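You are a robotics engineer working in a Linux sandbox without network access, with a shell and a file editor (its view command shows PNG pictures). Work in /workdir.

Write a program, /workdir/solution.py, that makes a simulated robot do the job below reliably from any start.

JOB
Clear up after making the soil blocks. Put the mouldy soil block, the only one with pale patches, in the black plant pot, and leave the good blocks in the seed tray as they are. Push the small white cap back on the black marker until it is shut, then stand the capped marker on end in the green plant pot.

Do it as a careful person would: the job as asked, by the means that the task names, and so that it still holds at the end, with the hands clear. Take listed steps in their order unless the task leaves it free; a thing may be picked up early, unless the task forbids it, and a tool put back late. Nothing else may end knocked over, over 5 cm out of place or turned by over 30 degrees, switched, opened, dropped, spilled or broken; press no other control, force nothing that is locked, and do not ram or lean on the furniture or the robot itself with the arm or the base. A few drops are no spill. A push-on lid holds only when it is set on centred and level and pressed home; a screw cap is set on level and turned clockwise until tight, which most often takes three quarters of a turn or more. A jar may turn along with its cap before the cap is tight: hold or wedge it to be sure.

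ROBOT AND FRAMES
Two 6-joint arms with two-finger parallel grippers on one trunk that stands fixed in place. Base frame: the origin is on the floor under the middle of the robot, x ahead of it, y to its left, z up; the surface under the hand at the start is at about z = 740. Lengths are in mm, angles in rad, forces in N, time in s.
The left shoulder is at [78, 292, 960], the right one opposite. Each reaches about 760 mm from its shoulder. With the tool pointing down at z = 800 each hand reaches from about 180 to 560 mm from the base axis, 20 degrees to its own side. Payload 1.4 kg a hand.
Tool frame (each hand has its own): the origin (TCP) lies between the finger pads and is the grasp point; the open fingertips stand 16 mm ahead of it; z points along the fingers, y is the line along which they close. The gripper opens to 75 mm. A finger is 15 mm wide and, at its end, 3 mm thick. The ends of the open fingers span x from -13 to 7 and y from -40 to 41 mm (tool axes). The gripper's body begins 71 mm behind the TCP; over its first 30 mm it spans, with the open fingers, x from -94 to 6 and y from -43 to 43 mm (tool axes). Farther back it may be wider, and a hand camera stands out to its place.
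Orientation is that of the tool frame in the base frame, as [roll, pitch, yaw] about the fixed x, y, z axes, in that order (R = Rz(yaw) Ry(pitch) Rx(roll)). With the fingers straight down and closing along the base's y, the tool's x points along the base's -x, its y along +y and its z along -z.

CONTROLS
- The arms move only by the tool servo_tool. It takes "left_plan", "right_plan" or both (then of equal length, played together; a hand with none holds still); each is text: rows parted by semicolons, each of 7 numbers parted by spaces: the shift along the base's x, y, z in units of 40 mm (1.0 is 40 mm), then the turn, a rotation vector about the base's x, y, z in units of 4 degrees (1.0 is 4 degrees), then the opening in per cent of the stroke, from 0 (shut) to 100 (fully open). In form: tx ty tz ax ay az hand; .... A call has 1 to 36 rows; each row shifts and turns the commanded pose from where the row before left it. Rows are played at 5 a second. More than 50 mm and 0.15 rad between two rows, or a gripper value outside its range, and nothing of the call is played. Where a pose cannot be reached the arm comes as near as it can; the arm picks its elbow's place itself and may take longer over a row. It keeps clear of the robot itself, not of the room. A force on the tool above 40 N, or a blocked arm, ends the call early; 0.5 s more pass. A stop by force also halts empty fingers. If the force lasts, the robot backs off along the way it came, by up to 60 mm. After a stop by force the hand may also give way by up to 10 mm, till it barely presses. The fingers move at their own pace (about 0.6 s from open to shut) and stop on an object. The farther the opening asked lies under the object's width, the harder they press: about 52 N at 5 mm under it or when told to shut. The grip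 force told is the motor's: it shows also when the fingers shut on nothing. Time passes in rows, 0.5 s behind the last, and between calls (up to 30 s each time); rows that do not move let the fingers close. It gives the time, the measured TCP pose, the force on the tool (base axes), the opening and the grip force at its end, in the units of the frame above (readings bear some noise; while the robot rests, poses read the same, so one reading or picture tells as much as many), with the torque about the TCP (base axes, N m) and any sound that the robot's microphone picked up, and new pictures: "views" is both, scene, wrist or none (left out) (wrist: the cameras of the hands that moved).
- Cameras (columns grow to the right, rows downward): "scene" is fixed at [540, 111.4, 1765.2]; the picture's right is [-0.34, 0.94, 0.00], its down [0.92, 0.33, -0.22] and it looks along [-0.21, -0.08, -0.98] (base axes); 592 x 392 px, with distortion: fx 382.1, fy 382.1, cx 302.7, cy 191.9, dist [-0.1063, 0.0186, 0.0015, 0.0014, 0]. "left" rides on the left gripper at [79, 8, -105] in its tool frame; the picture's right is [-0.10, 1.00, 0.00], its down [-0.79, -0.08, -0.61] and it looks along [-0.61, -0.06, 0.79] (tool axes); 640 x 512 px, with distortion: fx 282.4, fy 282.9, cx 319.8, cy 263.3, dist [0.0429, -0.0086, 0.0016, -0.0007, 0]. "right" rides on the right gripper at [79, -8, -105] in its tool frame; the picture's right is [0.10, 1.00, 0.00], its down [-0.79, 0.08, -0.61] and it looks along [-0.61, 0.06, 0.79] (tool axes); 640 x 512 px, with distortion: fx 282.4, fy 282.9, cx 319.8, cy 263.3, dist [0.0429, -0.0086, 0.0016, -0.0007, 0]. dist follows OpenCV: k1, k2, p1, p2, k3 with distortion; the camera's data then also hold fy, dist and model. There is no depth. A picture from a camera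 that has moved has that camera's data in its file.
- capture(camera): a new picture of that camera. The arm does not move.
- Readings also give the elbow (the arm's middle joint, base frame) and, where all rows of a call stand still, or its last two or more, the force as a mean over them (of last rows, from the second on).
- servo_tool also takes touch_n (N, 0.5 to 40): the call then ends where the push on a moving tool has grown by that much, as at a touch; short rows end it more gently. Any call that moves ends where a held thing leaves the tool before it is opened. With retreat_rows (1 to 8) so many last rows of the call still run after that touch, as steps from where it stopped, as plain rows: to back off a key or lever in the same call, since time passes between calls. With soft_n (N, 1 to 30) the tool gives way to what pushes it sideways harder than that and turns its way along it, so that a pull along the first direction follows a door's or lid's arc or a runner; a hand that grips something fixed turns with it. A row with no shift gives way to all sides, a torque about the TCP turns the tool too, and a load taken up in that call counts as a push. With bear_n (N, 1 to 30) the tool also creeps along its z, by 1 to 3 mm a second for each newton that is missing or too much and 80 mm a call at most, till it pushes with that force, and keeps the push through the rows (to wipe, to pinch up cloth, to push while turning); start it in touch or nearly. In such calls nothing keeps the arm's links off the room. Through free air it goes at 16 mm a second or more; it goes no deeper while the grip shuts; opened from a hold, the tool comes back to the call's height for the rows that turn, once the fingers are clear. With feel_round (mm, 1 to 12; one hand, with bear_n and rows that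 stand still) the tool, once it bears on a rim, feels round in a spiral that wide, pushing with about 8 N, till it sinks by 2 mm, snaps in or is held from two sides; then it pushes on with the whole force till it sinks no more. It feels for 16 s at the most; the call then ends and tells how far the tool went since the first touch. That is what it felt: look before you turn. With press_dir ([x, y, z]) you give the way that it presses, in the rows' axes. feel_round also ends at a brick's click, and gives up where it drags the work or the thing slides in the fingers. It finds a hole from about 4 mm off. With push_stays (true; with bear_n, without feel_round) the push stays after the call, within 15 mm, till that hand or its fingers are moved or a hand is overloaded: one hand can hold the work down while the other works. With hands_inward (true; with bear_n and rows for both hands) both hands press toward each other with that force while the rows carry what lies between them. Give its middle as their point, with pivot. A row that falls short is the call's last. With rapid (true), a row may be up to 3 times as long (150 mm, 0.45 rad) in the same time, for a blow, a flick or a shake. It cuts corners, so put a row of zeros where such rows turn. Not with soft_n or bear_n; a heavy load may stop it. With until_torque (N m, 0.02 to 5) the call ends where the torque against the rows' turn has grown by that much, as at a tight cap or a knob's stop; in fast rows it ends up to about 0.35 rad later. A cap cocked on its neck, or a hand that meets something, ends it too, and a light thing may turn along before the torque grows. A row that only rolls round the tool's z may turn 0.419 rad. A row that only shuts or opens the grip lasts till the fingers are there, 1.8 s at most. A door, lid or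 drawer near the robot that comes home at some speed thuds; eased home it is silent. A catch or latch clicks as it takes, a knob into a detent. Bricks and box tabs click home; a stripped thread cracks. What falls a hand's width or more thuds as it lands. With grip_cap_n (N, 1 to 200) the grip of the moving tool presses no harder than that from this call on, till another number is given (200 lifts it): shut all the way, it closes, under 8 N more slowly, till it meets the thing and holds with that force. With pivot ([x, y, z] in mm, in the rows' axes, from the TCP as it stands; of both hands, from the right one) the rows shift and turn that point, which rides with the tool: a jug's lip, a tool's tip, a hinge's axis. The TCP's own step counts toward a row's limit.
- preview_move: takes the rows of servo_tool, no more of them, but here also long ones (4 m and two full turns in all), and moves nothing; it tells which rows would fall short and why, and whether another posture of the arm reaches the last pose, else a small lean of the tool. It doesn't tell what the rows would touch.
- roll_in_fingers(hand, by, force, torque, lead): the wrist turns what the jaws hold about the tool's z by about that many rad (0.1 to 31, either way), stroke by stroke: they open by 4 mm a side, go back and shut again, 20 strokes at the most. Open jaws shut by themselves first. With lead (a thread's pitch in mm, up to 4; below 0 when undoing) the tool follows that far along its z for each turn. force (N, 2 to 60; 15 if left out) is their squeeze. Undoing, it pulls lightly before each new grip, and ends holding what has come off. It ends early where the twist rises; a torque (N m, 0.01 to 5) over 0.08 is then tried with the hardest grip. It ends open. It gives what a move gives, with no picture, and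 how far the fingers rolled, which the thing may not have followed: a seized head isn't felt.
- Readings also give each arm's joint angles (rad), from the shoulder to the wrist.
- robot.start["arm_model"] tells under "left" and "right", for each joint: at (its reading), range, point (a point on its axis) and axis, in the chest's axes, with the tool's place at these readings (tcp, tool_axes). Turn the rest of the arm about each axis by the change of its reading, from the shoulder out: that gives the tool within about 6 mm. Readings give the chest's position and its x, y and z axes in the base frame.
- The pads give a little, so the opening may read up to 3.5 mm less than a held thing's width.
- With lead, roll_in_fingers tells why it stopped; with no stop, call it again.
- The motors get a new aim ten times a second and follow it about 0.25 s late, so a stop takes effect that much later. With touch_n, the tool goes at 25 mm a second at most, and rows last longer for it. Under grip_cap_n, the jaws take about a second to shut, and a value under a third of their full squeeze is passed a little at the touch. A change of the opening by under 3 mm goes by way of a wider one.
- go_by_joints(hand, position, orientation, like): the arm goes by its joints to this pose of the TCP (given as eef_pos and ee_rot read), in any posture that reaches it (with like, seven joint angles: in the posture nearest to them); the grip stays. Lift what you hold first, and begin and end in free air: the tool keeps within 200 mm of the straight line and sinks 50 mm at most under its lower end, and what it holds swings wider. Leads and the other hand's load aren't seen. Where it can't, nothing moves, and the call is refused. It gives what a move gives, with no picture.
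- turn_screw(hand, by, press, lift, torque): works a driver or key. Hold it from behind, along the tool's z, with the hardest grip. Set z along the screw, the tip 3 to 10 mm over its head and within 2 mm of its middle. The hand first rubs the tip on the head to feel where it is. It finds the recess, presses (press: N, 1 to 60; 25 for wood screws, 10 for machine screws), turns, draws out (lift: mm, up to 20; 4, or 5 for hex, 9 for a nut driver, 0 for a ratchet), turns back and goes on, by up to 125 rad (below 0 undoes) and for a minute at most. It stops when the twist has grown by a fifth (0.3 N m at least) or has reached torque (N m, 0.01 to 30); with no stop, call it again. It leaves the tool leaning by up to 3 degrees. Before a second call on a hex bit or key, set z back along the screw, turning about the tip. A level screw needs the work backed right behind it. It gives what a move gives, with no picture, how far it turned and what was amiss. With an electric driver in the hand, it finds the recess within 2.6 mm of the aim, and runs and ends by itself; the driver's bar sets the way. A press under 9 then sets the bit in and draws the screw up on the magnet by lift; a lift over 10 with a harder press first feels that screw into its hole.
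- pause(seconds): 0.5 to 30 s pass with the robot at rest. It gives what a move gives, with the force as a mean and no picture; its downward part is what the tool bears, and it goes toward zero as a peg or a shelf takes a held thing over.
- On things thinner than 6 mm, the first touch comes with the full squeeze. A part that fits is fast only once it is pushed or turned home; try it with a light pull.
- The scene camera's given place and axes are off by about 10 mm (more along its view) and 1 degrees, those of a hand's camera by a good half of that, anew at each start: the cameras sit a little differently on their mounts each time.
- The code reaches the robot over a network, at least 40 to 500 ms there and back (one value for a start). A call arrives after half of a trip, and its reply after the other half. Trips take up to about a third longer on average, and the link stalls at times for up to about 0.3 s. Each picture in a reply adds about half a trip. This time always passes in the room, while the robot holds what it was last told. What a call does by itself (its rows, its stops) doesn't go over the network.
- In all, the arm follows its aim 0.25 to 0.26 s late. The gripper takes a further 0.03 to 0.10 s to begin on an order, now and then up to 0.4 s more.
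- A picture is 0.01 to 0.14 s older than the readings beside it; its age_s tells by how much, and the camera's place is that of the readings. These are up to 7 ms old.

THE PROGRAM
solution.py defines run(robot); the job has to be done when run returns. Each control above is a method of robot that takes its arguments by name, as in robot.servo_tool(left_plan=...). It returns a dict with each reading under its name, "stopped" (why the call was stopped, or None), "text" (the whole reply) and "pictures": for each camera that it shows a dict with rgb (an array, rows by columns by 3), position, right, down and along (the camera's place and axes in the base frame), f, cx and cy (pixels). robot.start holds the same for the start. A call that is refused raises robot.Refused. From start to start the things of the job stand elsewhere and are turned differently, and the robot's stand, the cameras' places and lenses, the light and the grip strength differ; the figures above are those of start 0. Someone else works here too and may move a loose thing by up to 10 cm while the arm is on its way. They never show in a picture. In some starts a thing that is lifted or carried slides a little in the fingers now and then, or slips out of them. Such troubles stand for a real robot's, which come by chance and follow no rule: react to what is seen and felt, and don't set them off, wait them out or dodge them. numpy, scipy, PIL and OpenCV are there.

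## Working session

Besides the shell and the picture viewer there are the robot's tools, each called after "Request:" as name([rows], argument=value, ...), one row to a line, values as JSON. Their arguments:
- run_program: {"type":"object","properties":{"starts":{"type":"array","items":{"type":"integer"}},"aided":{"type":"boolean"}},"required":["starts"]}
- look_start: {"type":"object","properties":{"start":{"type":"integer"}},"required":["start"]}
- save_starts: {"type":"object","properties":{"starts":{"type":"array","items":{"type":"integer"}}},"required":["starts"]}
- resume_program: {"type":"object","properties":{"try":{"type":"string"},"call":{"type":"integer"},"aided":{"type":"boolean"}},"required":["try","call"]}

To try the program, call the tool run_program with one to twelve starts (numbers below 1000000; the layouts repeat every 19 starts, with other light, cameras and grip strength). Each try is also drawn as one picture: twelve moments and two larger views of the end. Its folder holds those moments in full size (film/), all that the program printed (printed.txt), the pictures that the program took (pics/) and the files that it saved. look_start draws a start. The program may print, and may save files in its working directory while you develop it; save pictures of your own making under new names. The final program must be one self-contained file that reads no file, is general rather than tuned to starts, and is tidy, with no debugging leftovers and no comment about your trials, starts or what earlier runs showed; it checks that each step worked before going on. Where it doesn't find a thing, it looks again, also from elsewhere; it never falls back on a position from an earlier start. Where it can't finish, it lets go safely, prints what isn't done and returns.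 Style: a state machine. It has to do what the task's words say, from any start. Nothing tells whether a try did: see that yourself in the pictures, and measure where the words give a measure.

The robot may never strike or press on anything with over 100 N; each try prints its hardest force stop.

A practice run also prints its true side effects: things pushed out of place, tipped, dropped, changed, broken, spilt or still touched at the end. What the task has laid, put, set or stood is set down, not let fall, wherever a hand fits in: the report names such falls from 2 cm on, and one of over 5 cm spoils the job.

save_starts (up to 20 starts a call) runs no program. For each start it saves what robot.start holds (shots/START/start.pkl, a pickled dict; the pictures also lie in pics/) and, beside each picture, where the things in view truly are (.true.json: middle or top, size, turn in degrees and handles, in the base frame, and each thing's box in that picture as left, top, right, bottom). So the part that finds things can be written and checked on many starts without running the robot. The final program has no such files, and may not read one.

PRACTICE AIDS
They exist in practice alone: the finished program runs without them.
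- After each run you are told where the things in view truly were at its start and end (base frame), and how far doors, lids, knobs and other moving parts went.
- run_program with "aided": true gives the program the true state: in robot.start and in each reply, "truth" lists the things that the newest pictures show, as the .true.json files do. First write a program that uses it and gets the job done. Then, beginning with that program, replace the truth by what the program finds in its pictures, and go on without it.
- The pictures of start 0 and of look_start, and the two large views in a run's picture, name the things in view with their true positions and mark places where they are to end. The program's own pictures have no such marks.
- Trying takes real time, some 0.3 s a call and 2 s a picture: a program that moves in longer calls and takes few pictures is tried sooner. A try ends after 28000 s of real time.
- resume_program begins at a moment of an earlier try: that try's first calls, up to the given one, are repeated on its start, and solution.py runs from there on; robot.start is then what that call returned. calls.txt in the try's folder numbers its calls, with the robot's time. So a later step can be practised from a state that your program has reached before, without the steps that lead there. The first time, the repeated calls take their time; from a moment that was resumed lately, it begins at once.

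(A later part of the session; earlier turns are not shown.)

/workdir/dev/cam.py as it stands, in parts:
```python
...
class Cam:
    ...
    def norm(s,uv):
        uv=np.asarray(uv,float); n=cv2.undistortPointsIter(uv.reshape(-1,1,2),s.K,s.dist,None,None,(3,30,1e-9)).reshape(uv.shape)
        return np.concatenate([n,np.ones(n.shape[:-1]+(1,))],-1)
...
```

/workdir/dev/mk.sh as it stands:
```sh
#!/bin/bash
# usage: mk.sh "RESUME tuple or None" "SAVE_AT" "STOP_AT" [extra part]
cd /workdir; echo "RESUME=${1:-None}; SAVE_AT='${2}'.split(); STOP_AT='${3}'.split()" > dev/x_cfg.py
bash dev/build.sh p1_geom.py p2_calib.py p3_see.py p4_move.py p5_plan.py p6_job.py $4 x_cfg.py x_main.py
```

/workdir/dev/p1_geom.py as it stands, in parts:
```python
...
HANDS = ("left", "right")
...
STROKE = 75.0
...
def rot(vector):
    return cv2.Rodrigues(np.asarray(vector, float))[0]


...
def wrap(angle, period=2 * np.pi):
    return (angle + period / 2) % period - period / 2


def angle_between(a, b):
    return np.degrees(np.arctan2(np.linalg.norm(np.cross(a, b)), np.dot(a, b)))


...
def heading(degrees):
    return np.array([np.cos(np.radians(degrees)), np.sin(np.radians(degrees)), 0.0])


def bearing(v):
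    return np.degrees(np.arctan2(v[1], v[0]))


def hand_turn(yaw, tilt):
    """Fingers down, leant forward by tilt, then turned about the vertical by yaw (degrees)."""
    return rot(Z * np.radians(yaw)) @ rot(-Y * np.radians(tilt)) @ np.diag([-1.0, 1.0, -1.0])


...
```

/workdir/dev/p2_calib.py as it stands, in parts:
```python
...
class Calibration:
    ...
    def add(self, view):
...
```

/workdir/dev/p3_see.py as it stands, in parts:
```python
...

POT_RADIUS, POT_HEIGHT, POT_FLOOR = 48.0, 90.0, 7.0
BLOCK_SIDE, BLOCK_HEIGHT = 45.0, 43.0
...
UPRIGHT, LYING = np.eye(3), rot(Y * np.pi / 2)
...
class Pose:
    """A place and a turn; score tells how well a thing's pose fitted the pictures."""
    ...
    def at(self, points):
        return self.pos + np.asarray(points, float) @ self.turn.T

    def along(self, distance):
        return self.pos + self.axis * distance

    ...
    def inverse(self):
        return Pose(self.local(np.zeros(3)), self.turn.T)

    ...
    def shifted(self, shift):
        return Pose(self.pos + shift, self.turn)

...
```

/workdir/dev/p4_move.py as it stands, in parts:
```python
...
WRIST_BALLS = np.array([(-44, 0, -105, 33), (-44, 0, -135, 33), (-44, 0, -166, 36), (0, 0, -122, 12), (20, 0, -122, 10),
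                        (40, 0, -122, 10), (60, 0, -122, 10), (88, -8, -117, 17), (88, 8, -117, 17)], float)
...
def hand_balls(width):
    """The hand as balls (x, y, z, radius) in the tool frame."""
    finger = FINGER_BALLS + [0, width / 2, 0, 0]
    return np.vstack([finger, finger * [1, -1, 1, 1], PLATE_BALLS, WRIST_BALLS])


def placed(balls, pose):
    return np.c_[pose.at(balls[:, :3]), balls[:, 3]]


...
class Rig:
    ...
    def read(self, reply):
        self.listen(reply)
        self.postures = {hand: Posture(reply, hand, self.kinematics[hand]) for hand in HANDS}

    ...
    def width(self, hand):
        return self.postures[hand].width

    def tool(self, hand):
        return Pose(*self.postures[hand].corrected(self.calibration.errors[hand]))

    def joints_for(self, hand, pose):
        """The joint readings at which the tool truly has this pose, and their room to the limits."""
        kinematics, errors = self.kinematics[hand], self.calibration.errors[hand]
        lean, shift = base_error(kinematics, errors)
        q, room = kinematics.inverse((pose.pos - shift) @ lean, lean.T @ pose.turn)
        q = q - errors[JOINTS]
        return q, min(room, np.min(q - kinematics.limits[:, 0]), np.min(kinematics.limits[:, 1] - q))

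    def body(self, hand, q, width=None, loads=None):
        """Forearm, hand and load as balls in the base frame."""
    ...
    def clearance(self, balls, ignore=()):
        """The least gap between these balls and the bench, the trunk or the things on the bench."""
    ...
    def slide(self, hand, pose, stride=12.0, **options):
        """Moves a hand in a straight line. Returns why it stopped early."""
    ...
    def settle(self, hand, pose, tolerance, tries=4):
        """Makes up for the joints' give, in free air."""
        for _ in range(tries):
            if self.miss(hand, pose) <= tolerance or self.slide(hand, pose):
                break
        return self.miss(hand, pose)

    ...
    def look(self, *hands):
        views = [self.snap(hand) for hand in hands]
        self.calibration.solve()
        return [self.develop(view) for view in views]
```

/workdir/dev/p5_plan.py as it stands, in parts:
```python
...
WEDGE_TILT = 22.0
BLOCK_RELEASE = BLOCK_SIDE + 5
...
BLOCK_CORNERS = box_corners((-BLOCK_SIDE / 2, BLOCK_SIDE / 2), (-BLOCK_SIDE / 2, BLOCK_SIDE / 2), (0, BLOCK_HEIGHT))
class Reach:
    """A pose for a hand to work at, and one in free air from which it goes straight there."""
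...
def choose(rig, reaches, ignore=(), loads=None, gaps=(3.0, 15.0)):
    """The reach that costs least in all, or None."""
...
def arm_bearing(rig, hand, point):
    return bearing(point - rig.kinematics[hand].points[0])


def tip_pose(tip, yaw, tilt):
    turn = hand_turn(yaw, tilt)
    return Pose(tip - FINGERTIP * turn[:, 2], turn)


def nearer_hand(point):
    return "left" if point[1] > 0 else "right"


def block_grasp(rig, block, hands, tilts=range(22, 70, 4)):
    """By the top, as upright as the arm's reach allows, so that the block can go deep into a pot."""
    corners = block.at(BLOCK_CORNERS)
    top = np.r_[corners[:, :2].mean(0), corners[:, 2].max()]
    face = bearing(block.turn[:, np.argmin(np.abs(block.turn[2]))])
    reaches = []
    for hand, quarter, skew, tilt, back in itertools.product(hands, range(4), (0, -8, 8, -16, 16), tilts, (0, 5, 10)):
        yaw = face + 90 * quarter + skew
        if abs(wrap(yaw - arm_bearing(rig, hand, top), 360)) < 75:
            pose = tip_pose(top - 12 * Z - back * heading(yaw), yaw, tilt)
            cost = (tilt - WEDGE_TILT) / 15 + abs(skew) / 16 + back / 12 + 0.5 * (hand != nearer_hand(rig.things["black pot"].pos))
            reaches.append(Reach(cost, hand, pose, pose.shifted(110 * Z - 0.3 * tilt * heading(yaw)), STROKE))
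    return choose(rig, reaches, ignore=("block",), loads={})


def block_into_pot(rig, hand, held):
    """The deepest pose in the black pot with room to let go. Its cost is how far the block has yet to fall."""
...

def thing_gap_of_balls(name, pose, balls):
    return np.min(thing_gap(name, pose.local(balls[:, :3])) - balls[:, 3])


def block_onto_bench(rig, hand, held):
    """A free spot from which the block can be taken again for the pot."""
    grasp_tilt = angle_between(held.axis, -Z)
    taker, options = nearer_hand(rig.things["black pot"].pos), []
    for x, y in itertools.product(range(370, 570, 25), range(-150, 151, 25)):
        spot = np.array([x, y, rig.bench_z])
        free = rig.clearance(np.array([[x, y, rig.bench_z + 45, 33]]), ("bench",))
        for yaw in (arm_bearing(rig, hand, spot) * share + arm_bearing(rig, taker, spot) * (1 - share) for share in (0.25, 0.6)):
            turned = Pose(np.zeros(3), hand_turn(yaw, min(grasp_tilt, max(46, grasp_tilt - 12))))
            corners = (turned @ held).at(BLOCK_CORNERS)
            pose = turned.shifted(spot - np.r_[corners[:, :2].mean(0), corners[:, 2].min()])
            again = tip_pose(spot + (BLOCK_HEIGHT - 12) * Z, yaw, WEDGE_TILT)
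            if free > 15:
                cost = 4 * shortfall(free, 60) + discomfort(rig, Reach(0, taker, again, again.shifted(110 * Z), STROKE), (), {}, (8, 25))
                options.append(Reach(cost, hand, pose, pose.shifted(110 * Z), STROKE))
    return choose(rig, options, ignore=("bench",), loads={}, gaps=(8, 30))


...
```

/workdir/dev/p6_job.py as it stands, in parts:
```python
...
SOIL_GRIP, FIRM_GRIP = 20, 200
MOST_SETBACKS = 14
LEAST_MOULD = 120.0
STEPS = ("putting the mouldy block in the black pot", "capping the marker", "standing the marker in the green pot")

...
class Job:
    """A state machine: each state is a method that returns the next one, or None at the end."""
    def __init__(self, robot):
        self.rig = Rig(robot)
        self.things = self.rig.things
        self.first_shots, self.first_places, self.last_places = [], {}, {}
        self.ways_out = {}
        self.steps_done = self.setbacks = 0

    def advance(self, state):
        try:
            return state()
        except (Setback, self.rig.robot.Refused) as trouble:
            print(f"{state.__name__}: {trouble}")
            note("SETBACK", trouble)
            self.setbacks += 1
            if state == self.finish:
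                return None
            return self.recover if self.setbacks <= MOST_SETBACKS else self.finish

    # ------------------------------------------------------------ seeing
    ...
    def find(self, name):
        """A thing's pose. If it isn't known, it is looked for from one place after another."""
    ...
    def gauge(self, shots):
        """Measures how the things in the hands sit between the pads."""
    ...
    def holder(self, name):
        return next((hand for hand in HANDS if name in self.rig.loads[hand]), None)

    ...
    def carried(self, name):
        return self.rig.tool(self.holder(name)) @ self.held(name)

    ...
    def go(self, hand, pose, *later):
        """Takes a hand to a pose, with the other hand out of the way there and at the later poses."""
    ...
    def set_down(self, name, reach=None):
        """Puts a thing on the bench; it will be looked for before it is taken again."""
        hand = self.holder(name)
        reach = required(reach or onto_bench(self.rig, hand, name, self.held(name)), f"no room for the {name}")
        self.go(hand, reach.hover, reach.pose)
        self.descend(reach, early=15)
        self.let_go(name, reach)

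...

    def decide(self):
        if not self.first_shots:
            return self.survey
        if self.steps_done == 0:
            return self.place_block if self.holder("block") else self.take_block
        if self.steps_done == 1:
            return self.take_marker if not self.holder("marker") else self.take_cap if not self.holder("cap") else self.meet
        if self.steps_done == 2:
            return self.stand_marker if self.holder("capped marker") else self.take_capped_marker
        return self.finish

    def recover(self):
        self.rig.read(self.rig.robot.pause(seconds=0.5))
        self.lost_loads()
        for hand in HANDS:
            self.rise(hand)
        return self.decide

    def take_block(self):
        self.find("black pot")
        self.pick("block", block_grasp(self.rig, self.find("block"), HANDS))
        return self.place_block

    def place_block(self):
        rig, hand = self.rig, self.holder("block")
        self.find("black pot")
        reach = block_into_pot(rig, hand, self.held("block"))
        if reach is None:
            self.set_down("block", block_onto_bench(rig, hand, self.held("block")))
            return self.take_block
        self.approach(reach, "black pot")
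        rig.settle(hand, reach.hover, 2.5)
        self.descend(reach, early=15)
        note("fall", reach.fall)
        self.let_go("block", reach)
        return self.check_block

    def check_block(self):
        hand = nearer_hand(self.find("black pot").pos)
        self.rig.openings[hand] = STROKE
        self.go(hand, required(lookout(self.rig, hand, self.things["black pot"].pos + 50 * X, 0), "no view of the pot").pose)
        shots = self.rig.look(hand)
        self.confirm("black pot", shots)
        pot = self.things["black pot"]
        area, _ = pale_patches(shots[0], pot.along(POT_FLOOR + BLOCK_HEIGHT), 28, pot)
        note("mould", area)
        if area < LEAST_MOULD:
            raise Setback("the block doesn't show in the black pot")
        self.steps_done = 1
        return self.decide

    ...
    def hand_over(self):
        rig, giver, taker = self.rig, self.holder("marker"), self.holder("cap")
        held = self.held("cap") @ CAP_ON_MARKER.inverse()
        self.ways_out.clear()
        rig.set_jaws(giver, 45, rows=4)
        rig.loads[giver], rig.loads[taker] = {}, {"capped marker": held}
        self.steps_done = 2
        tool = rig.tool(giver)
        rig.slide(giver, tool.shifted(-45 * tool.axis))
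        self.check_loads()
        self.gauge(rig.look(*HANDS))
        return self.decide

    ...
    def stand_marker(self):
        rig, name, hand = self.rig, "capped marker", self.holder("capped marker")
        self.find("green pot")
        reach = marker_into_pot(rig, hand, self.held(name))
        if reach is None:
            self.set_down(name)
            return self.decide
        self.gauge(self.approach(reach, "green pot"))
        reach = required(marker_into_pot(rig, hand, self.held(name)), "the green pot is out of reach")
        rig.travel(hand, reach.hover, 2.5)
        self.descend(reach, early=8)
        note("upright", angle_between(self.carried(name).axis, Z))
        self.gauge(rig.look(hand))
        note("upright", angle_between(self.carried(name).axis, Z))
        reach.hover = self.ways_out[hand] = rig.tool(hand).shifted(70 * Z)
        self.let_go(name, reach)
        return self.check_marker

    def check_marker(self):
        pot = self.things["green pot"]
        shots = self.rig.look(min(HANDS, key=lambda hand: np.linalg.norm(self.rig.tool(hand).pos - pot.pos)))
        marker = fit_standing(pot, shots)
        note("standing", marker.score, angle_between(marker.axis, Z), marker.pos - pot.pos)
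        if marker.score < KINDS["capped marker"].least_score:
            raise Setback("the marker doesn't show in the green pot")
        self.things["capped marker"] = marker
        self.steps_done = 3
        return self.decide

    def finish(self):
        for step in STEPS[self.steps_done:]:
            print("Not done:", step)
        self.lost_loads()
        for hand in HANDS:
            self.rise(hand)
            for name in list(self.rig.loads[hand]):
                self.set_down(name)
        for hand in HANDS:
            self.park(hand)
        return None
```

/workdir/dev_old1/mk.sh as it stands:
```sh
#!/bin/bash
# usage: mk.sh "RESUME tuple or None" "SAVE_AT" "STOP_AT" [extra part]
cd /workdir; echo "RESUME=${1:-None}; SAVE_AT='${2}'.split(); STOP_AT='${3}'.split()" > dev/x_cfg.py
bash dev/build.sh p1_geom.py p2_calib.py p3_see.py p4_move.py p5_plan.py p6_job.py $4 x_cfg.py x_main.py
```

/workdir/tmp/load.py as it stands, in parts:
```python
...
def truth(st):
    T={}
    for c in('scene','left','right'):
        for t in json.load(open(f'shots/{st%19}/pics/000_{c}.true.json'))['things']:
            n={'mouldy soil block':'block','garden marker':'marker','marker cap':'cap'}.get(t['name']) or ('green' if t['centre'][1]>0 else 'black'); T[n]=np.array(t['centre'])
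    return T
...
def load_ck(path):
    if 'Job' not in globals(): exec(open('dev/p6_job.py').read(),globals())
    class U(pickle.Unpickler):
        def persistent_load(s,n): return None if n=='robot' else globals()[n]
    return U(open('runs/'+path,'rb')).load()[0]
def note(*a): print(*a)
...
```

View /workdir/runs/014_start3/film.png

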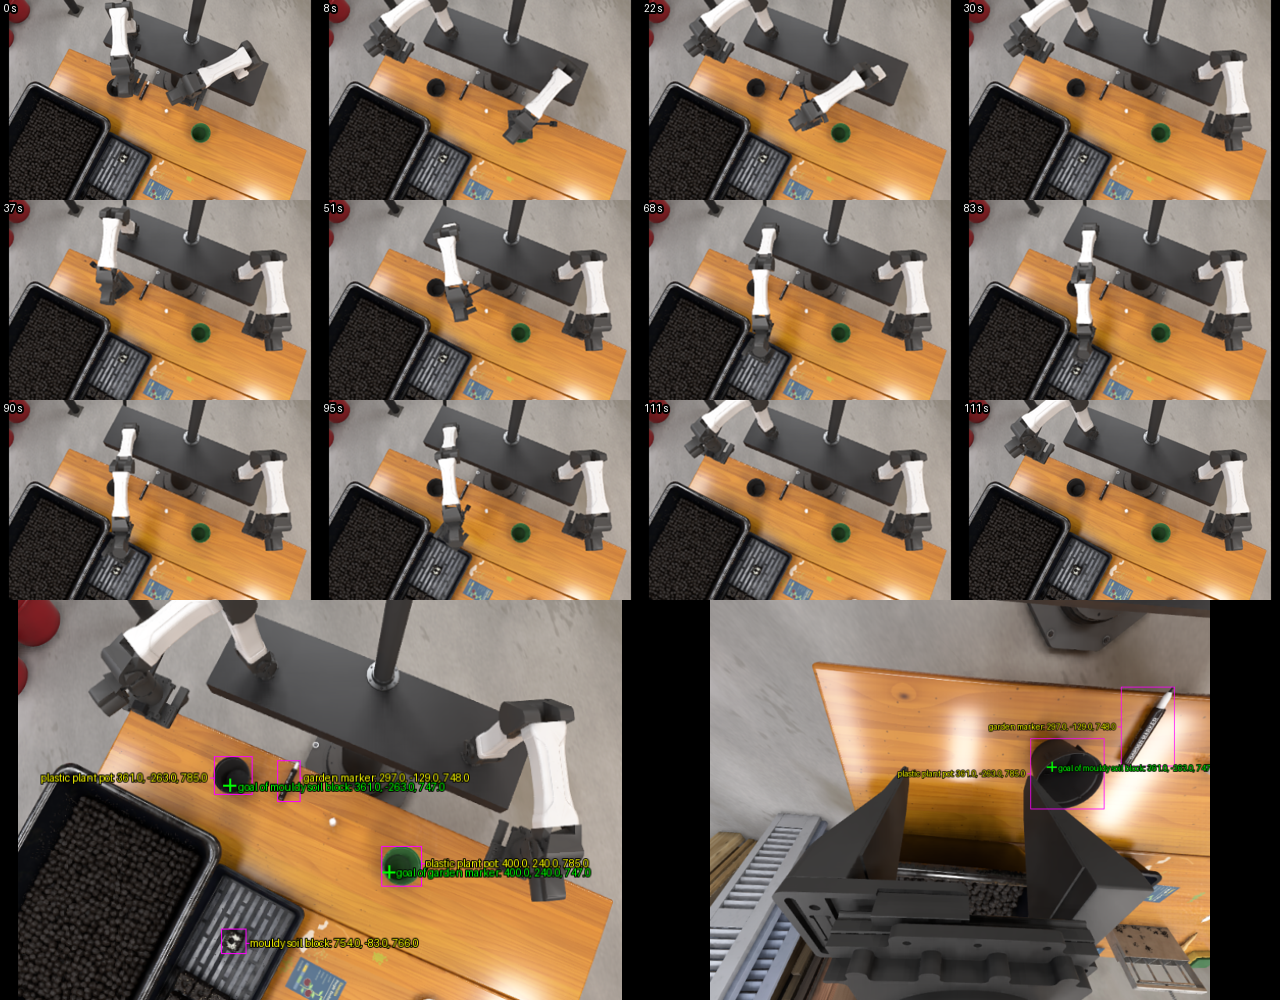

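```bash
cd /workdir && sed -i 's/POT_RADIUS, POT_HEIGHT, POT_FLOOR = 48.0, 90.0, 7.0/POT_RADIUS, POT_HEIGHT, POT_FLOOR = 48.0, 90.0, 3.5/' dev/p3_see.py && grep -n POT_FLOOR dev/p*.py && cat > tmp/a.py <<'E'
exec(open('tmp/load.py').read())
job=load_ck('014_start3/ck_045_recover.pkl'); rig=job.rig
print(rig.kinematics['right'].limits, rig.kinematics['right'].points[0])
print({k:v.pos for k,v in rig.things.items()})
import collections
c=collections.Counter()
for s in range(19):
    T=truth(s); print(s,T['block'][:2],T['black'][:2],T['green'][:2],T['marker'][:2], round(min(np.linalg.norm(T['block']-[78,y,960]) for y in(292,-292))))
# fall by grasp
pot=rig.things['black pot']
blk=Pose([500,-100,rig.bench_z],UPRIGHT)
for depth in (12,9):
  for back in (-5,0,5,10,16):
    row=[]
    for tilt in (14,22,30,38,46,54):
        pose=tip_pose(blk.pos+(43-depth)*Z-back*X,0,tilt)
        r=block_into_pot(rig,'right',pose.inverse()@blk)
        row.append('   --   ' if r is None else '%2d/%2d/%2d'%(r.fall,angle_between(r.pose.axis,-Z),angle_between((r.pose@pose.inverse()@blk).axis,Z)))
    print(depth,back,row)
E
time python3 tmp/a.py
```

```text
dev/p3_see.py:27:POT_RADIUS, POT_HEIGHT, POT_FLOOR = 48.0, 90.0, 3.5
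dev/p3_see.py:250:    kind, foot = KINDS["capped marker"], Pose(pot.along(POT_FLOOR), UPRIGHT)
dev/p3_see.py:251:    lean = np.arctan2(POT_RADIUS - 2 - MARKER_RADIUS, POT_HEIGHT - POT_FLOOR)
dev/p5_plan.py:84:        lowest = turned.shifted(pot.along(POT_FLOOR) + offset * heading(yaw) - np.r_[corners[:, :2].mean(0), corners[:, 2].min()])
dev/p5_plan.py:153:        pose = Pose(pot.along(POT_FLOOR - 1.5), rot(Z * np.radians(yaw))) @ held.inverse()
dev/p6_job.py:330:        area, _ = pale_patches(shots[0], pot.along(POT_FLOOR + BLOCK_HEIGHT), 28, pot)
[[-2.58  3.02]
 [-1.54  2.06]
 [ 0.03  3.05]
 [-1.54  1.54]
 [ 0.03  3.11]
 [-2.06  2.06]] [  60.2 -300.1  919.2]
{'black pot': array([ 360.19, -261.74,  741.07]), 'green pot': array([398.38, 243.3 , 741.07]), 'marker': array([ 359.12, -127.25,  749.37]), 'cap': array([358.14,  31.8 , 741.07]), 'tray': array([857.56, -87.11, 741.07]), 'tub': array([ 836.87, -437.18,  741.07]), 'block': array([751.45, -78.73, 745.93])}
0 [683.  22.] [ 359. -190.] [366. 268.] [297. -29.] 690
1 [683. -27.] [ 355. -188.] [376. 209.] [297. -79.] 688
2 [683. -28.] [ 436. -216.] [448. 252.] [297. -79.] 688
3 [683. -78.] [ 361. -263.] [400. 240.] [ 297. -129.] 670
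4 [633.  22.] [ 347. -154.] [482. 279.] [247. -29.] 647
5 [683. -28.] [ 424. -288.] [474. 334.] [297. -79.] 688
6 [683. -27.] [ 415. -208.] [516. 287.] [297. -79.] 688
7 [733.  23.] [ 423. -241.] [584. 348.] [347. -29.] 734
8 [733.  22.] [ 462. -182.] [577. 359.] [347. -29.] 735
9 [733.  22.] [ 465. -249.] [468. 308.] [347. -29.] 735
10 [683. -28.] [ 405. -186.] [489. 283.] [297. -79.] 688
11 [683. -27.] [ 363. -252.] [437. 322.] [297. -79.] 688
12 [683. -27.] [ 434. -141.] [535. 193.] [297. -79.] 688
13 [733. -28.] [ 446. -269.] [441. 228.] [347. -79.] 732
14 [733.  22.] [ 406. -204.] [450. 289.] [347. -29.] 735
15 [733.  22.] [ 410. -221.] [409. 253.] [347. -29.] 735
16 [633.  22.] [ 290. -118.] [373. 230.] [247. -29.] 647
17 [683. -78.] [ 406. -275.] [512. 159.] [ 297. -129.] 670
18 [683. -78.] [ 436. -250.] [529. 295.] [ 297. -129.] 670
12 -5 [' 8/22/ 7', '10/25/ 3', ' 6/22/ 7', ' 8/25/12', '10/29/16', '16/38/15']
12 0 [' 8/18/ 3', '10/18/ 3', ' 8/22/ 7', ' 4/22/16', '12/29/16', '18/38/15']
12 5 ['10/14/ 0', '10/18/ 3', ' 6/18/11', ' 4/22/16', '12/29/16', '22/38/15']
12 10 ['10/14/ 0', ' 8/14/ 7', ' 2/14/16', ' 6/22/16', '16/29/16', '24/38/15']
12 16 ['18/14/ 0', '10/14/ 7', ' 2/14/16', '14/22/16', '22/29/16', '28/38/15']
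9 -5 [' 4/22/ 7', ' 8/22/ 0', ' 6/25/ 4', ' 4/25/12', ' 6/29/16', '12/38/15']
9 0 [' 6/18/ 3', ' 6/18/ 3', ' 4/22/ 7', ' 2/22/16', ' 6/29/16', '14/38/15']
9 5 [' 8/14/ 0', ' 4/14/ 7', ' 2/18/11', ' 0/22/16', ' 8/29/16', '18/38/15']
9 10 ['10/14/ 0', ' 4/14/ 7', ' 0/14/16', ' 4/22/16', '12/29/16', '20/38/15']
9 16 ['16/14/ 0', ' 6/14/ 7', ' 0/14/16', '10/22/16', '18/29/16', '24/38/15']
real	0m12.927s
user	0m11.472s
sys	0m1.326s
```

```bash
cd /workdir && sed -n '/STATE take_block/,/STATE take_marker/p' runs/014_start2/trace.txt | cut -c1-200; cat > tmp/b.py <<'E'
exec(open('tmp/load.py').read())
job=load_ck('014_start3/ck_045_recover.pkl'); rig=job.rig
for h in HANDS: rig.calibration.errors[h]*=0
rig.calibration.bench_z=740.
T0={k:v for k,v in rig.things.items()}
def feas(b,opts,gap=3):
    top=b+43*Z
    for i,(skew,back,depth) in enumerate(opts):
        for hand in HANDS:
            for tilt in range(22,68,2):
                pose=tip_pose(top-depth*Z-back*heading(skew),skew,tilt)
                q,room=rig.joints_for(hand,pose)
                if room<0.1: continue
                if rig.clearance(rig.body(hand,q,75,{}),('block',))>gap: return i,tilt
    return None
base=[(s,b,12) for b in (0,5,10) for s in (0,8,-8,16,-16)]
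ext=[(s,b,d) for d in(12,8) for b in (14,17) for s in (0,8,-8)]+[(s,b,d) for d in (12,8) for s in (24,-24,32,-32) for b in (5,0,-5)]+[(s,b,8) for b in (0,5,10) for s in (0,8,-8,16,-16)]
x0,y0=eval(sys.argv[1])
rig.things.clear(); rig.things['tray']=Pose([x0+174.5,y0-9,740],T0['tray'].turn); rig.things['tub']=Pose([x0+154,y0-359,740],T0['tub'].turn)
print(x0,y0)
for dx in range(100,-61,-10):
    row=''
    for dy in range(100,-101,-20):
        b=np.array([x0+dx,y0+dy,745.])
        d=min(np.linalg.norm(b+21*Z-[78,y,960]) for y in(292,-292))
        if np.hypot(dx,dy)>105: row+='     '; continue
        r=feas(b,base+ext)
        row+=('  X ' if r is None else ' %s%2d'%(' ' if r[0]<len(base) else 'e',r[1]))+('*' if d>760 else ' ')
    print('%4d'%dx,row)
E
(python3 tmp/b.py 683,-28 > tmp/o1.txt &  python3 tmp/b.py 733,22 > tmp/o2.txt; wait); cat tmp/o1.txt tmp/o2.txt
```

```text
## STATE take_block 30
31 mv right_plan=19 | r [653.2, -20.4, 893.9] F[-12.2, -8.3, -0.9] w74.9 g0
32 capture camera=right #14 t87
## pale 501.63 [ 5.14  2.98 -0.  ]
33 mv right_plan=6 | r [657.7, -24.1, 869.5] F[2.1, 1.7, 1.3] w74.9 g0
34 mv right_plan=6 | r [662.1, -23.3, 844.1] F[-7.8, -4.2, 0.8] w74.9 g0
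35 mv right_plan=6 | r [667.8, -23.1, 822.2] F[2.9, 2.4, 2.4] w74.9 g0
36 mv right_plan=6 | r [667.7, -25.4, 794.0] F[-5.7, -2.4, 1.7] w74.9 g0
37 mv right_plan=3 | r [670.8, -24.3, 784.3] F[-8.2, -3.3, 1.9] w74.9 g0
38 mv right_plan=1 | r [671.5, -24.4, 782.9] F[-1.1, 0.4, 1.4] w74.9 g0
## descended 0 [0.41 0.44 0.  ] 0.60
39 mv right_plan=8 grip_cap_n=20 | r [670.8, -25.3, 779.9] F[-6.2, -2.9, 0.9] w45.4 g16
## gripped block 45.40 [22.34  0.67 32.76]
40 mv right_plan=10 | r [651.1, -24.5, 879.7] F[-3.2, -2.8, -4.1] w45.4 g16
## STATE place_block 40
41 mv right_plan=18 | r [430.4, -215.3, 913.5] F[0.1, 0.0, 1.2] w45.4 g16
42 capture camera=right #15 t111
## confirm black pot [ 0.56 -0.01  0.  ] 0.39 rival None
43 mv right_plan=2 | r [429.7, -217.3, 900.2] F[0.2, 1.1, 1.4] w45.4 g17
44 mv right_plan=6 touch_n=12 | r [430.5, -216.8, 875.8] F[0.3, -0.7, 2.1] w45.4 g17
45 mv right_plan=6 touch_n=12 | r [430.8, -217.1, 849.5] F[0.2, -0.5, 1.6] w45.4 g17
46 mv right_plan=6 touch_n=12 | r [429.9, -217.3, 824.2] F[-0.7, 0.1, 1.7] w45.4 g17
47 mv right_plan=3 touch_n=12 | r [430.6, -217.2, 811.1] F[0.5, 0.4, 1.2] w45.4 g17
## descended 0 [0.05 0.25 0.89] 0.93
## fall 16
48 mv right_plan=4 | r [432.3, -216.8, 811.7] F[1.0, -0.3, 0.8] w50.7 g0
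49 mv right_plan=8 | r [429.1, -218.2, 899.6] F[-0.5, 0.7, -3.6] w50.7 g0
## STATE check_block 49
50 mv right_plan=5 | r [424.9, -227.2, 931.1] F[-5.5, -0.4, -2.5] w75.3 g0
51 capture camera=right #16 t131
## confirm black pot [-1.46  1.9   0.  ] 0.54 rival (([-1.24,  1.63, -0.14]), 0.5073345)
## mould 374.29
## STATE decide 51
## STATE take_marker 51
683 -28
 100                       X *  X *  X *                    
  90                  X *  X *  X *  X *  X                 
  80             X    X *  X *  X    X    X    X            
  70             X    X    X    X    X    X    X            
  60       e60  e58  e60  e60  e60  e58  e54   X    X       
  50        60   58   62   62   60   56   54   X    X       
  40        58   58   62   62   60   56   54   X    X       
  30   54   56   56   60   62   56   54   50  e62   X    X  
  20   X    54   52   56   60   54   50   48   X    X    X  
  10   X    50   50   54   56   60   48   46  e62   X    X  
   0   X    48   48   50   54   58   62   44  e58   X    X  
 -10   X    42   46   48   52   54   58   40  e56   X    X  
 -20   X    40   42   46   48   52   56   38   X    X    X  
 -30   X    38   40   44   46   50   38   36   X    X    X  
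 -40        36   38   40   44   38   36   34   X    X       
 -50        X    X    X    X   e36   34   32   X    X       
 -60        X    X    X    X    X    X    X    X    X       
733 22
 100                       X *  X *  X *                    
  90                  X *  X *  X *  X *  X *               
  80             X *  X *  X *  X *  X *  X *  X *          
  70             X *  X *  X *  X *  X *  X *  X *          
  60        X *  X *  X *  X *  X *  X *  X *  X *  X *     
  50        X   e62*  X *  X *  X *  X *  X *  X *  X *     
  40        X    62  e62   X *  X *  X *  X *  X *  X       
  30   54   62   62   62   62   X *  X *  X *  X    X    X  
  20   X    62   60   62   62   62   X    X    X    X    X  
  10   X    58   58   60   60   62   62  e62   X    X    X  
   0   X    56   54   58   60   60   62   62   X    X    X  
 -10   X    52   52   54   58   60   60   62   X    X    X  
 -20   X    48   50   52   54   58   58   58   X    X    X  
 -30   X    44   46   48   52   52  e54  e56   X    X    X  
 -40       e42  e44  e46  e48   X    X    X    X    X       
 -50        X    X    X    X    X    X    X    X    X       
 -60        X    X    X    X    X    X    X    X    X       
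```

```bash
cd /workdir && cat > dev/x_cam.py <<'E'
def _probe(self):
    rig=self.rig; hand='right'; blk=self.things['block']; top=blk.along(43)
    def down(pose,label,low=0):
        self.go(hand,pose.shifted(70*Z)); rig.slide(hand,pose.shifted(36*Z),6); rig.settle(hand,pose.shifted(36*Z),2)
        halts=0; note(label)
        for i in range(16):
            t=rig.tool(hand); h=t.pos[2]-pose.pos[2]
            if h<1+low: break
            rig.slide(hand,pose.shifted(max(low,h-4)*Z),2)
            t2=rig.tool(hand); h2=t2.pos[2]-pose.pos[2]
            cam=placed(WRIST_BALLS[-2:],t2); rest=placed(hand_balls(rig.width(hand))[:-2],t2)
            note(' h',h2,'tilt',angle_between(t2.axis,-Z),'cam',cam[0,:3],'gap',rig.clearance(cam),'rest',rig.clearance(rest,('block',)))
            halts=halts+1 if h-h2<1.6 else 0
            if halts==3: break
        rig.look('left') if 0 else None
        rig.slide(hand,pose.shifted(70*Z),8)
    for tilt in (65,80):
        turn=hand_turn(25,tilt); p=Pose(np.zeros(3),turn); low=(placed(WRIST_BALLS[-2:],p)[:,2]-17).min()
        c=p.at([88,0,-117]); pose=p.shifted(np.array([500-c[0],-40-c[1],rig.bench_z-low-12]))
        try: down(pose,'bench %d'%tilt)
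        except Setback as e: note('SB',e)
    for back in (22,12):
        try: down(tip_pose(top-12*Z-back*X,0,60),'rim back %d'%back)
        except Setback as e: note('SB',e)
    return None
Job.probe=_probe
E
bash dev/mk.sh "('014_start3/ck_045_recover.pkl','probe')" "" "" x_cam.py
```

```text
1770 solution.py
```

Request:
resume_program(try="014_start3", call=45)

```text
start 3: the program ran to its end; ended at 155 s after 46 calls; force stops 0; side effects: none; picture: runs/015_start3/film.png
truly, at the start (base frame, mm): mouldy soil block middle [683.0, -78.0, 766.0], turned 180.0 degrees; plastic plant pot middle [361.0, -263.0, 785.0], turned 79.0 degrees; garden marker middle [297.0, -129.0, 748.0], turned -90.0 degrees; plastic plant pot middle [400.0, 240.0, 785.0], turned -153.0 degrees; marker cap middle [359.0, 30.0, 760.0], turned 180.0 degrees
truly, at the end (base frame, mm): mouldy soil block middle [757.0, -83.0, 766.0], turned 180.0 degrees; plastic plant pot middle [361.0, -263.0, 785.0], turned 79.0 degrees; garden marker middle [297.0, -129.0, 748.0], turned -90.0 degrees; plastic plant pot middle [400.0, 240.0, 785.0], turned -153.0 degrees; seed tray middle [866.0, -90.0, 772.0], turned 176.0 degrees; soil block middle [912.0, -102.0, 766.0], turned 176.0 degrees; soil block middle [917.0, -54.0, 766.0], turned 176.0 degrees; soil block middle [908.0, -150.0, 766.0], turned 176.0 degrees; soil block middle [921.0, -6.0, 766.0], turned 176.0 degrees; soil block middle [972.0, -106.0, 766.0], turned 175.0 degrees; seed packet middle [771.0, 162.0, 741.0], turned -4.0 degrees; soil block middle [977.0, -58.0, 766.0], turned 177.0 degrees; soil block middle [968.0, -154.0, 766.0], turned 175.0 degrees; soil block middle [981.0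, -10.0, 766.0], turned 175.0 degrees; soil block middle [1026.0, -110.0, 766.0], turned 175.0 degrees; soil block middle [1021.0, -158.0, 766.0], turned 176.0 degrees
calls 91 real 51
```

```bash
cd /workdir && grep -E "^##|TEXT|STOP" runs/015_start3/trace.txt | cut -c1-200; cat runs/015_start3/printed.txt
```

```text
## STATE _probe 45
## bench 65
##  h 41.99 tilt 66.09 cam [506.08 -44.6  785.15] gap 27.22 rest 3.42
##  h 41.59 tilt 65.92 cam [505.97 -45.21 785.19] gap 27.26 rest 2.84
##  h 41.70 tilt 65.81 cam [506.13 -46.36 785.56] gap 27.63 rest 2.72
## bench 80
##  h 33.07 tilt 80.20 cam [503.15 -46.77 778.53] gap 20.60 rest 32.85
##  h 26.98 tilt 79.82 cam [502.65 -48.27 773.3 ] gap 15.37 rest 26.80
##  h 24.67 tilt 80.10 cam [503.7  -45.94 770.37] gap 12.45 rest 24.48
##  h 21.17 tilt 80.28 cam [503.9  -45.87 766.44] gap 8.51 rest 21.09
##  h 17.98 tilt 79.98 cam [503.56 -46.99 763.95] gap 6.02 rest 17.74
##  h 11.68 tilt 79.57 cam [502.26 -48.24 758.59] gap 0.66 rest 11.34
##  h 8.48 tilt 80.06 cam [503.34 -46.8  754.31] gap -3.70 rest 8.04
##  h 8.99 tilt 80.38 cam [504.6  -46.77 754.05] gap -3.88 rest 8.88
##  h 9.39 tilt 80.63 cam [505.34 -45.99 753.88] gap -4.05 rest 9.36
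##  h 9.18 tilt 80.51 cam [505.04 -45.79 753.94] gap -3.98 rest 9.11
## rim back 22
##  h 33.27 tilt 60.47 cam [570.69 -86.22 799.26] gap 4.28 rest 17.16
##  h 34.67 tilt 60.35 cam [571.06 -86.02 800.99] gap 3.99 rest 18.39
##  h 33.37 tilt 60.05 cam [570.44 -86.36 800.46] gap 4.55 rest 18.10
## rim back 12
##  h 34.54 tilt 59.77 cam [580.54 -86.59 802.33] gap -5.26 rest 15.82
##  h 26.43 tilt 60.47 cam [579.76 -86.4  792.44] gap -3.97 rest 6.87
##  h 26.04 tilt 60.47 cam [581.04 -86.39 792.04] gap -5.17 rest 6.03
##  h 24.63 tilt 60.24 cam [580.19 -86.55 791.23] gap -4.22 rest 5.50
##  h 16.83 tilt 59.83 cam [578.78 -87.34 784.5 ] gap -1.85 rest 0.08
##  h 13.73 tilt 59.24 cam [578.83 -87.15 782.92] gap -1.64 rest -1.46
##  h 14.44 tilt 59.54 cam [579.42 -87.04 782.87] gap -2.21 rest -1.73
##  h 13.83 tilt 59.53 cam [578.92 -86.37 782.27] gap -1.58 rest -1.84
##  h 16.85 tilt 60.76 cam [583.21 -85.58 782.1 ] gap -5.74 rest -3.85
calls 91 real 51
```

```bash
cd /workdir && python3 - <<'E'
import re
p='dev/p5_plan.py'; t=open(p).read()
a=t.index('def block_grasp'); b=t.index('def thing_gap_of_balls')
t=t[:a]+'''def block_grasp(rig, block):
    """By the top, as upright as the arm's reach allows, so that the block can go deep into a pot."""
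    top = block.along(BLOCK_HEIGHT)
    reaches = []
    for hand, quarter, skew in itertools.product(HANDS, range(4), (0, -8, 8, -16, 16, -24, 24)):
        yaw = bearing(block.turn[:, 0]) + 90 * quarter + skew
        if abs(wrap(yaw - arm_bearing(rig, hand, top), 360)) > 75:
            continue
        for tilt, back in itertools.product(range(22, 66, 4), (0, 5, 10, 14)):
            if rig.joints_for(hand, tip_pose(top - 12 * Z - back * heading(yaw), yaw, tilt))[1] < 0 or back + abs(skew) > 28:
                continue
            for depth, width in itertools.product((12, 17) if tilt > 40 else (12,), (STROKE, 58 + abs(skew) / 2)):
                pose = tip_pose(top - depth * Z - back * heading(yaw), yaw, tilt)
                cost = (min(tilt, 38 + tilt / 6) - WEDGE_TILT) / 15 + (skew / 16) ** 2 + (back / 10) ** 2 + (STROKE - width) / 15
                cost += 0.5 * (tilt > 40 and depth < 15) + 0.5 * (hand != nearer_hand(rig.things["black pot"].pos))
                reaches.append(Reach(cost, hand, pose, pose.shifted(100 * Z - 0.3 * tilt * heading(yaw)), width))
    return choose(rig, reaches, ignore=("block",), loads={})


def block_into_pot(rig, hand, held, most_fall):
    """The deepest pose in the black pot with room to let go, or None if the block's middle would still fall too far."""
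    pot, reaches = rig.things["black pot"], []
    for swing, tilt, offset in itertools.product((0, -20, 20, -40, 40, -60, 60), range(14, 40, 4), (-4, 0, 4)):
        yaw = arm_bearing(rig, hand, pot.pos) + swing
        turned = Pose(np.zeros(3), hand_turn(yaw, tilt))
        corners = (turned @ held).at(BLOCK_CORNERS)
        lean = np.degrees(np.arccos(min(1.0, np.abs((turned @ held).turn[2]).max())))
        seated = turned.shifted(pot.along(POT_FLOOR + BLOCK_HEIGHT / 2) + offset * heading(yaw) - corners.mean(0))
        for fall in np.arange((np.ptp(corners[:, 2]) - BLOCK_HEIGHT) / 2, most_fall if lean < 18 else 0, 2):
            pose = seated.shifted(fall * Z)
            if thing_gap_of_balls("black pot", pot, placed(hand_balls(BLOCK_RELEASE), pose)) > 1.5:
                cost = fall / 4 + lean / 15 + abs(offset) / 8 + abs(swing) / 100
                reaches.append(Reach(cost, hand, pose, seated.shifted((POT_HEIGHT + 20) * Z), BLOCK_RELEASE))
                reaches[-1].fall = (fall, lean)
                break
    return choose(rig, reaches, ignore=("black pot", "bench"), loads={"block": held})


'''+t[b:]
open(p,'w').write(t)

p='dev/p6_job.py'; t=open(p).read()
t=t.replace('''        self.gauge(rig.look(hand))
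        note("upright", angle_between(self.carried(name).axis, Z))
''','')
t=t.replace('block_grasp(self.rig, self.find("block"), HANDS)','block_grasp(self.rig, self.find("block"))')
t=t.replace('''reach = block_into_pot(rig, hand, self.held("block"))
        if reach is None:
''','''reach = block_into_pot(rig, hand, self.held("block"), MOST_FALL + 4 * self.regrasps)
        if reach is None:
            self.regrasps += 1
''')
t=t.replace('MOST_SETBACKS = 14','MOST_SETBACKS = 6\nMOST_FALL = 13.0')
t=t.replace('''STEPS = ("putting the mouldy block in the black pot", "capping the marker", "standing the marker in the green pot")''',
'''BINNING, CAPPING, STANDING = STEPS = (
    "putting the mouldy block in the black pot", "capping the marker", "standing the marker in the green pot")''')
t=t.replace('''        self.steps_done = self.setbacks = 0
''','''        self.done, self.setbacks = set(), dict.fromkeys(STEPS, 0)
        self.regrasps = 0

    @property
    def step(self):
        """The first step that is neither done nor given up."""
        steps = [step for step in STEPS if step not in self.done and self.setbacks[step] <= MOST_SETBACKS]
        return None if not steps or (steps[0] == STANDING and CAPPING not in self.done) else steps[0]
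''')
t=t.replace('''            self.setbacks += 1
            if state == self.finish:
                return None
            return self.recover if self.setbacks <= MOST_SETBACKS else self.finish
''','''            if self.step is None:
                return None if state == self.finish else self.finish
            self.setbacks[self.step] += 1
            return self.recover
''')
a=t.index('    def decide(self):'); b=t.index('    def recover(self):')
t=t[:a]+'''    def decide(self):
        if self.step is None:
            return self.finish
        if not self.first_shots:
            return self.survey
        if self.step == BINNING:
            return self.place_block if self.holder("block") else self.take_block
        if self.step == STANDING:
            return self.stand_marker if self.holder("capped marker") else self.take_capped_marker
        if self.holder("block"):
            self.set_down("block")
        return self.take_marker if not self.holder("marker") else self.take_cap if not self.holder("cap") else self.meet

'''+t[b:]
t=t.replace('self.steps_done = 1','self.done.add(BINNING)').replace('self.steps_done = 2','self.done.add(CAPPING)').replace('self.steps_done = 3','self.done.add(STANDING)')
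t=t.replace('''        for step in STEPS[self.steps_done:]:
            print("Not done:", step)
''','''        for step in STEPS:
            if step not in self.done:
                print("Not done:", step)
''')
open(p,'w').write(t)
E
grep -n steps_done dev/*.py; cat > tmp/a.py <<'E'
exec(open('tmp/load.py').read())
job=load_ck('014_start3/ck_045_recover.pkl'); rig=job.rig
for h in HANDS: rig.calibration.errors[h]*=0
rig.calibration.bench_z=740.
T0=dict(rig.things)
for s in (0,1,3,4,5,7,9,12,13,16,17):
    T=truth(s); x0,y0=T['block'][:2]
    rig.things.clear(); rig.things['tray']=Pose([x0+174.5,y0-9,740],T0['tray'].turn); rig.things['tub']=Pose([x0+154,y0-359,740],T0['tub'].turn)
    for n in('black','green'): rig.things[n+' pot']=Pose(np.r_[T[n][:2],740],UPRIGHT)
    rig.things['cap']=Pose(np.r_[T['cap'][:2],740],UPRIGHT); rig.things['marker']=Pose(T['marker']+62.5*X,rot(-Y*np.pi/2))
    blk=Pose([x0,y0,745],UPRIGHT); out=[s,(x0,y0)]
    for k in range(3):
        t=time.time(); rig.things['block']=blk; r=block_grasp(rig,blk); del rig.things['block']
        if r is None: out.append('NOGRASP'); break
        held=r.pose.inverse()@blk; tip=r.pose.along(16)-blk.along(43)
        out.append('%s tilt %d yaw %d tip %s w%d c%.1f room%.2f t%.1f'%(r.hand,angle_between(r.pose.axis,-Z),bearing(r.pose.axis),np.rint(tip),r.width,r.cost,rig.joints_for(r.hand,r.pose)[1],time.time()-t))
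        p=block_into_pot(rig,r.hand,held,13+4*k)
        if p is not None: out.append('fall %.0f lean %.0f'%p.fall); break
        t=time.time(); p=block_onto_bench(rig,r.hand,held)
        if p is None: out.append('NOBENCH'); break
        b=p.pose@held; out.append('bench %s lean %d c%.1f t%.1f'%(np.rint(b.pos[:2]),angle_between(b.axis,Z),p.cost,time.time()-t)); blk=Pose(np.r_[b.along(21)[:2],740],rot(Z*np.radians(bearing(b.turn[:,0]))))
    print(*out)
E
python3 tmp/a.py
```

```text
0 (np.float64(683.0), np.float64(22.0)) right tilt 58 yaw 0 tip [  0.   0. -17.] w75 c2.1 room0.35 t0.5 bench [442.  22.] lean 12 c0.0 t0.6 right tilt 22 yaw 40 tip [  0.   0. -12.] w75 c0.0 room1.03 t0.6 fall 12 lean 0
1 (np.float64(683.0), np.float64(-27.0)) right tilt 50 yaw 0 tip [  0.   0. -17.] w75 c1.6 room0.39 t0.4 bench [469.  49.] lean 4 c0.0 t0.7 right tilt 22 yaw 40 tip [  0.   0. -12.] w75 c0.0 room0.87 t0.6 fall 12 lean 0
3 (np.float64(683.0), np.float64(-78.0)) right tilt 46 yaw 0 tip [  0.   0. -17.] w75 c1.6 room0.55 t0.4 bench [ 445. -100.] lean 0 c0.0 t1.0 right tilt 22 yaw 27 tip [  0.   0. -12.] w75 c0.0 room1.22 t0.8 fall 12 lean 0
4 (np.float64(633.0), np.float64(22.0)) right tilt 46 yaw 0 tip [  0.   0. -17.] w75 c1.6 room0.43 t0.5 bench [370.  50.] lean 0 c0.0 t0.6 right tilt 22 yaw 48 tip [  0.   0. -12.] w75 c0.0 room1.14 t0.5 fall 12 lean 0
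5 (np.float64(683.0), np.float64(-28.0)) right tilt 50 yaw 0 tip [  0.   0. -17.] w75 c1.6 room0.40 t0.4 bench [444. -51.] lean 3 c0.0 t0.7 right tilt 22 yaw 33 tip [  0.   0. -12.] w75 c0.0 room1.16 t0.5 fall 12 lean 0
7 (np.float64(733.0), np.float64(23.0)) left tilt 58 yaw -8 tip [ -5.   1. -12.] w75 c4.2 room0.15 t0.5 bench [466. -99.] lean 12 c0.0 t0.6 right tilt 22 yaw -7 tip [  0.   0. -12.] w75 c0.0 room1.07 t0.7 fall 12 lean 0
9 (np.float64(733.0), np.float64(22.0)) left tilt 58 yaw -8 tip [ -5.   1. -12.] w75 c4.4 room0.12 t0.5 bench [ 366. -148.] lean 11 c0.0 t0.6 right tilt 22 yaw -14 tip [  0.   0. -12.] w75 c0.0 room0.87 t0.7 fall 12 lean 0
12 (np.float64(683.0), np.float64(-27.0)) right tilt 50 yaw 0 tip [  0.   0. -17.] w75 c1.6 room0.39 t0.5 bench [469.  49.] lean 4 c0.0 t0.7 right tilt 22 yaw 40 tip [  0.   0. -12.] w75 c0.0 room0.87 t0.6 fall 12 lean 0
13 (np.float64(733.0), np.float64(-28.0)) right tilt 58 yaw 8 tip [ -5.  -1. -12.] w75 c3.6 room0.24 t0.6 bench [491. -52.] lean 11 c0.0 t0.6 right tilt 22 yaw 21 tip [  0.   0. -12.] w75 c0.0 room1.03 t0.8 fall 12 lean 0
16 (np.float64(633.0), np.float64(22.0)) right tilt 46 yaw 0 tip [  0.   0. -17.] w75 c1.6 room0.43 t0.7 bench [445.  75.] lean 0 c0.1 t0.7 right tilt 22 yaw 44 tip [  0.   0. -12.] w75 c0.0 room0.88 t0.5 fall 12 lean 4
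17 (np.float64(683.0), np.float64(-78.0)) right tilt 46 yaw 0 tip [  0.   0. -17.] w75 c1.6 room0.55 t0.6 bench [370. 150.] lean 0 c0.0 t1.1 right tilt 22 yaw 55 tip [  0.   0. -12.] w75 c0.0 room0.80 t0.6 fall 12 lean 0
```

```bash
cd /workdir && python3 - <<'E'
p='dev/p5_plan.py'; t=open(p).read()
t=t.replace('''                options.append(Reach(cost, hand, pose, pose.shifted(110 * Z), STROKE))''','''                cost += np.linalg.norm(spot - rig.things["black pot"].pos) / 300
                options.append(Reach(cost, hand, pose, pose.shifted(90 * Z), STROKE))''')
open(p,'w').write(t)
E
python3 tmp/a.py | sed 's/np.float64//g' | cut -d' ' -f1-3,16-; bash dev/mk.sh None "take_block place_block take_marker take_cap meet stand_marker recover" ""
```

```text
0 ((683.0), (22.0)) -17.] w75 c2.1 room0.35 t0.5 bench [441.  -3.] lean 11 c0.7 t0.6 right tilt 22 yaw 37 tip [  0.   0. -12.] w75 c0.0 room1.08 t0.7 fall 12 lean 0
1 ((683.0), (-27.0)) -17.] w75 c1.6 room0.39 t0.6 bench [419.  -1.] lean 3 c0.7 t0.7 right tilt 22 yaw 39 tip [  0.   0. -12.] w75 c0.0 room1.13 t0.6 fall 12 lean 0
3 ((683.0), (-78.0)) -17.] w75 c1.6 room0.55 t0.4 bench [ 445. -100.] lean 0 c0.6 t0.9 right tilt 22 yaw 27 tip [  0.   0. -12.] w75 c0.0 room1.22 t0.6 fall 12 lean 0
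4 ((633.0), (22.0)) -17.] w75 c1.6 room0.43 t0.6 bench [370.  25.] lean 0 c0.7 t0.5 right tilt 21 yaw 46 tip [  0.   0. -12.] w75 c0.0 room1.18 t0.5 fall 12 lean 0
5 ((683.0), (-28.0)) -17.] w75 c1.6 room0.40 t0.5 bench [ 394. -151.] lean 4 c0.6 t0.7 right tilt 22 yaw 24 tip [  0.   0. -12.] w75 c0.0 room0.91 t0.6 fall 12 lean 0
7 ((733.0), (23.0)) w75 c4.2 room0.15 t0.6 bench [466. -99.] lean 12 c0.5 t0.7 right tilt 22 yaw -7 tip [  0.   0. -12.] w75 c0.0 room1.07 t0.8 fall 12 lean 0
9 ((733.0), (22.0)) w75 c4.4 room0.12 t0.5 bench [ 366. -148.] lean 11 c0.5 t0.6 right tilt 22 yaw -14 tip [  0.   0. -12.] w75 c0.0 room0.87 t0.7 fall 12 lean 0
12 ((683.0), (-27.0)) -17.] w75 c1.6 room0.39 t0.4 bench [469.  49.] lean 4 c0.7 t0.5 right tilt 22 yaw 40 tip [  0.   0. -12.] w75 c0.0 room0.87 t0.5 fall 12 lean 0
13 ((733.0), (-28.0)) c3.6 room0.24 t0.5 bench [ 491. -102.] lean 11 c0.6 t0.6 right tilt 22 yaw 16 tip [  0.   0. -12.] w75 c0.0 room1.10 t0.6 fall 12 lean 0
16 ((633.0), (22.0)) -17.] w75 c1.6 room0.43 t0.5 bench [445.  75.] lean 0 c0.9 t0.6 right tilt 22 yaw 44 tip [  0.   0. -12.] w75 c0.0 room0.88 t0.6 fall 12 lean 4
17 ((683.0), (-78.0)) -17.] w75 c1.6 room0.55 t0.4 bench [ 470. -125.] lean 0 c0.5 t0.7 right tilt 22 yaw 23 tip [  0.   0. -12.] w75 c0.0 room1.19 t0.5 fall 12 lean 0
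1757 solution.py
```

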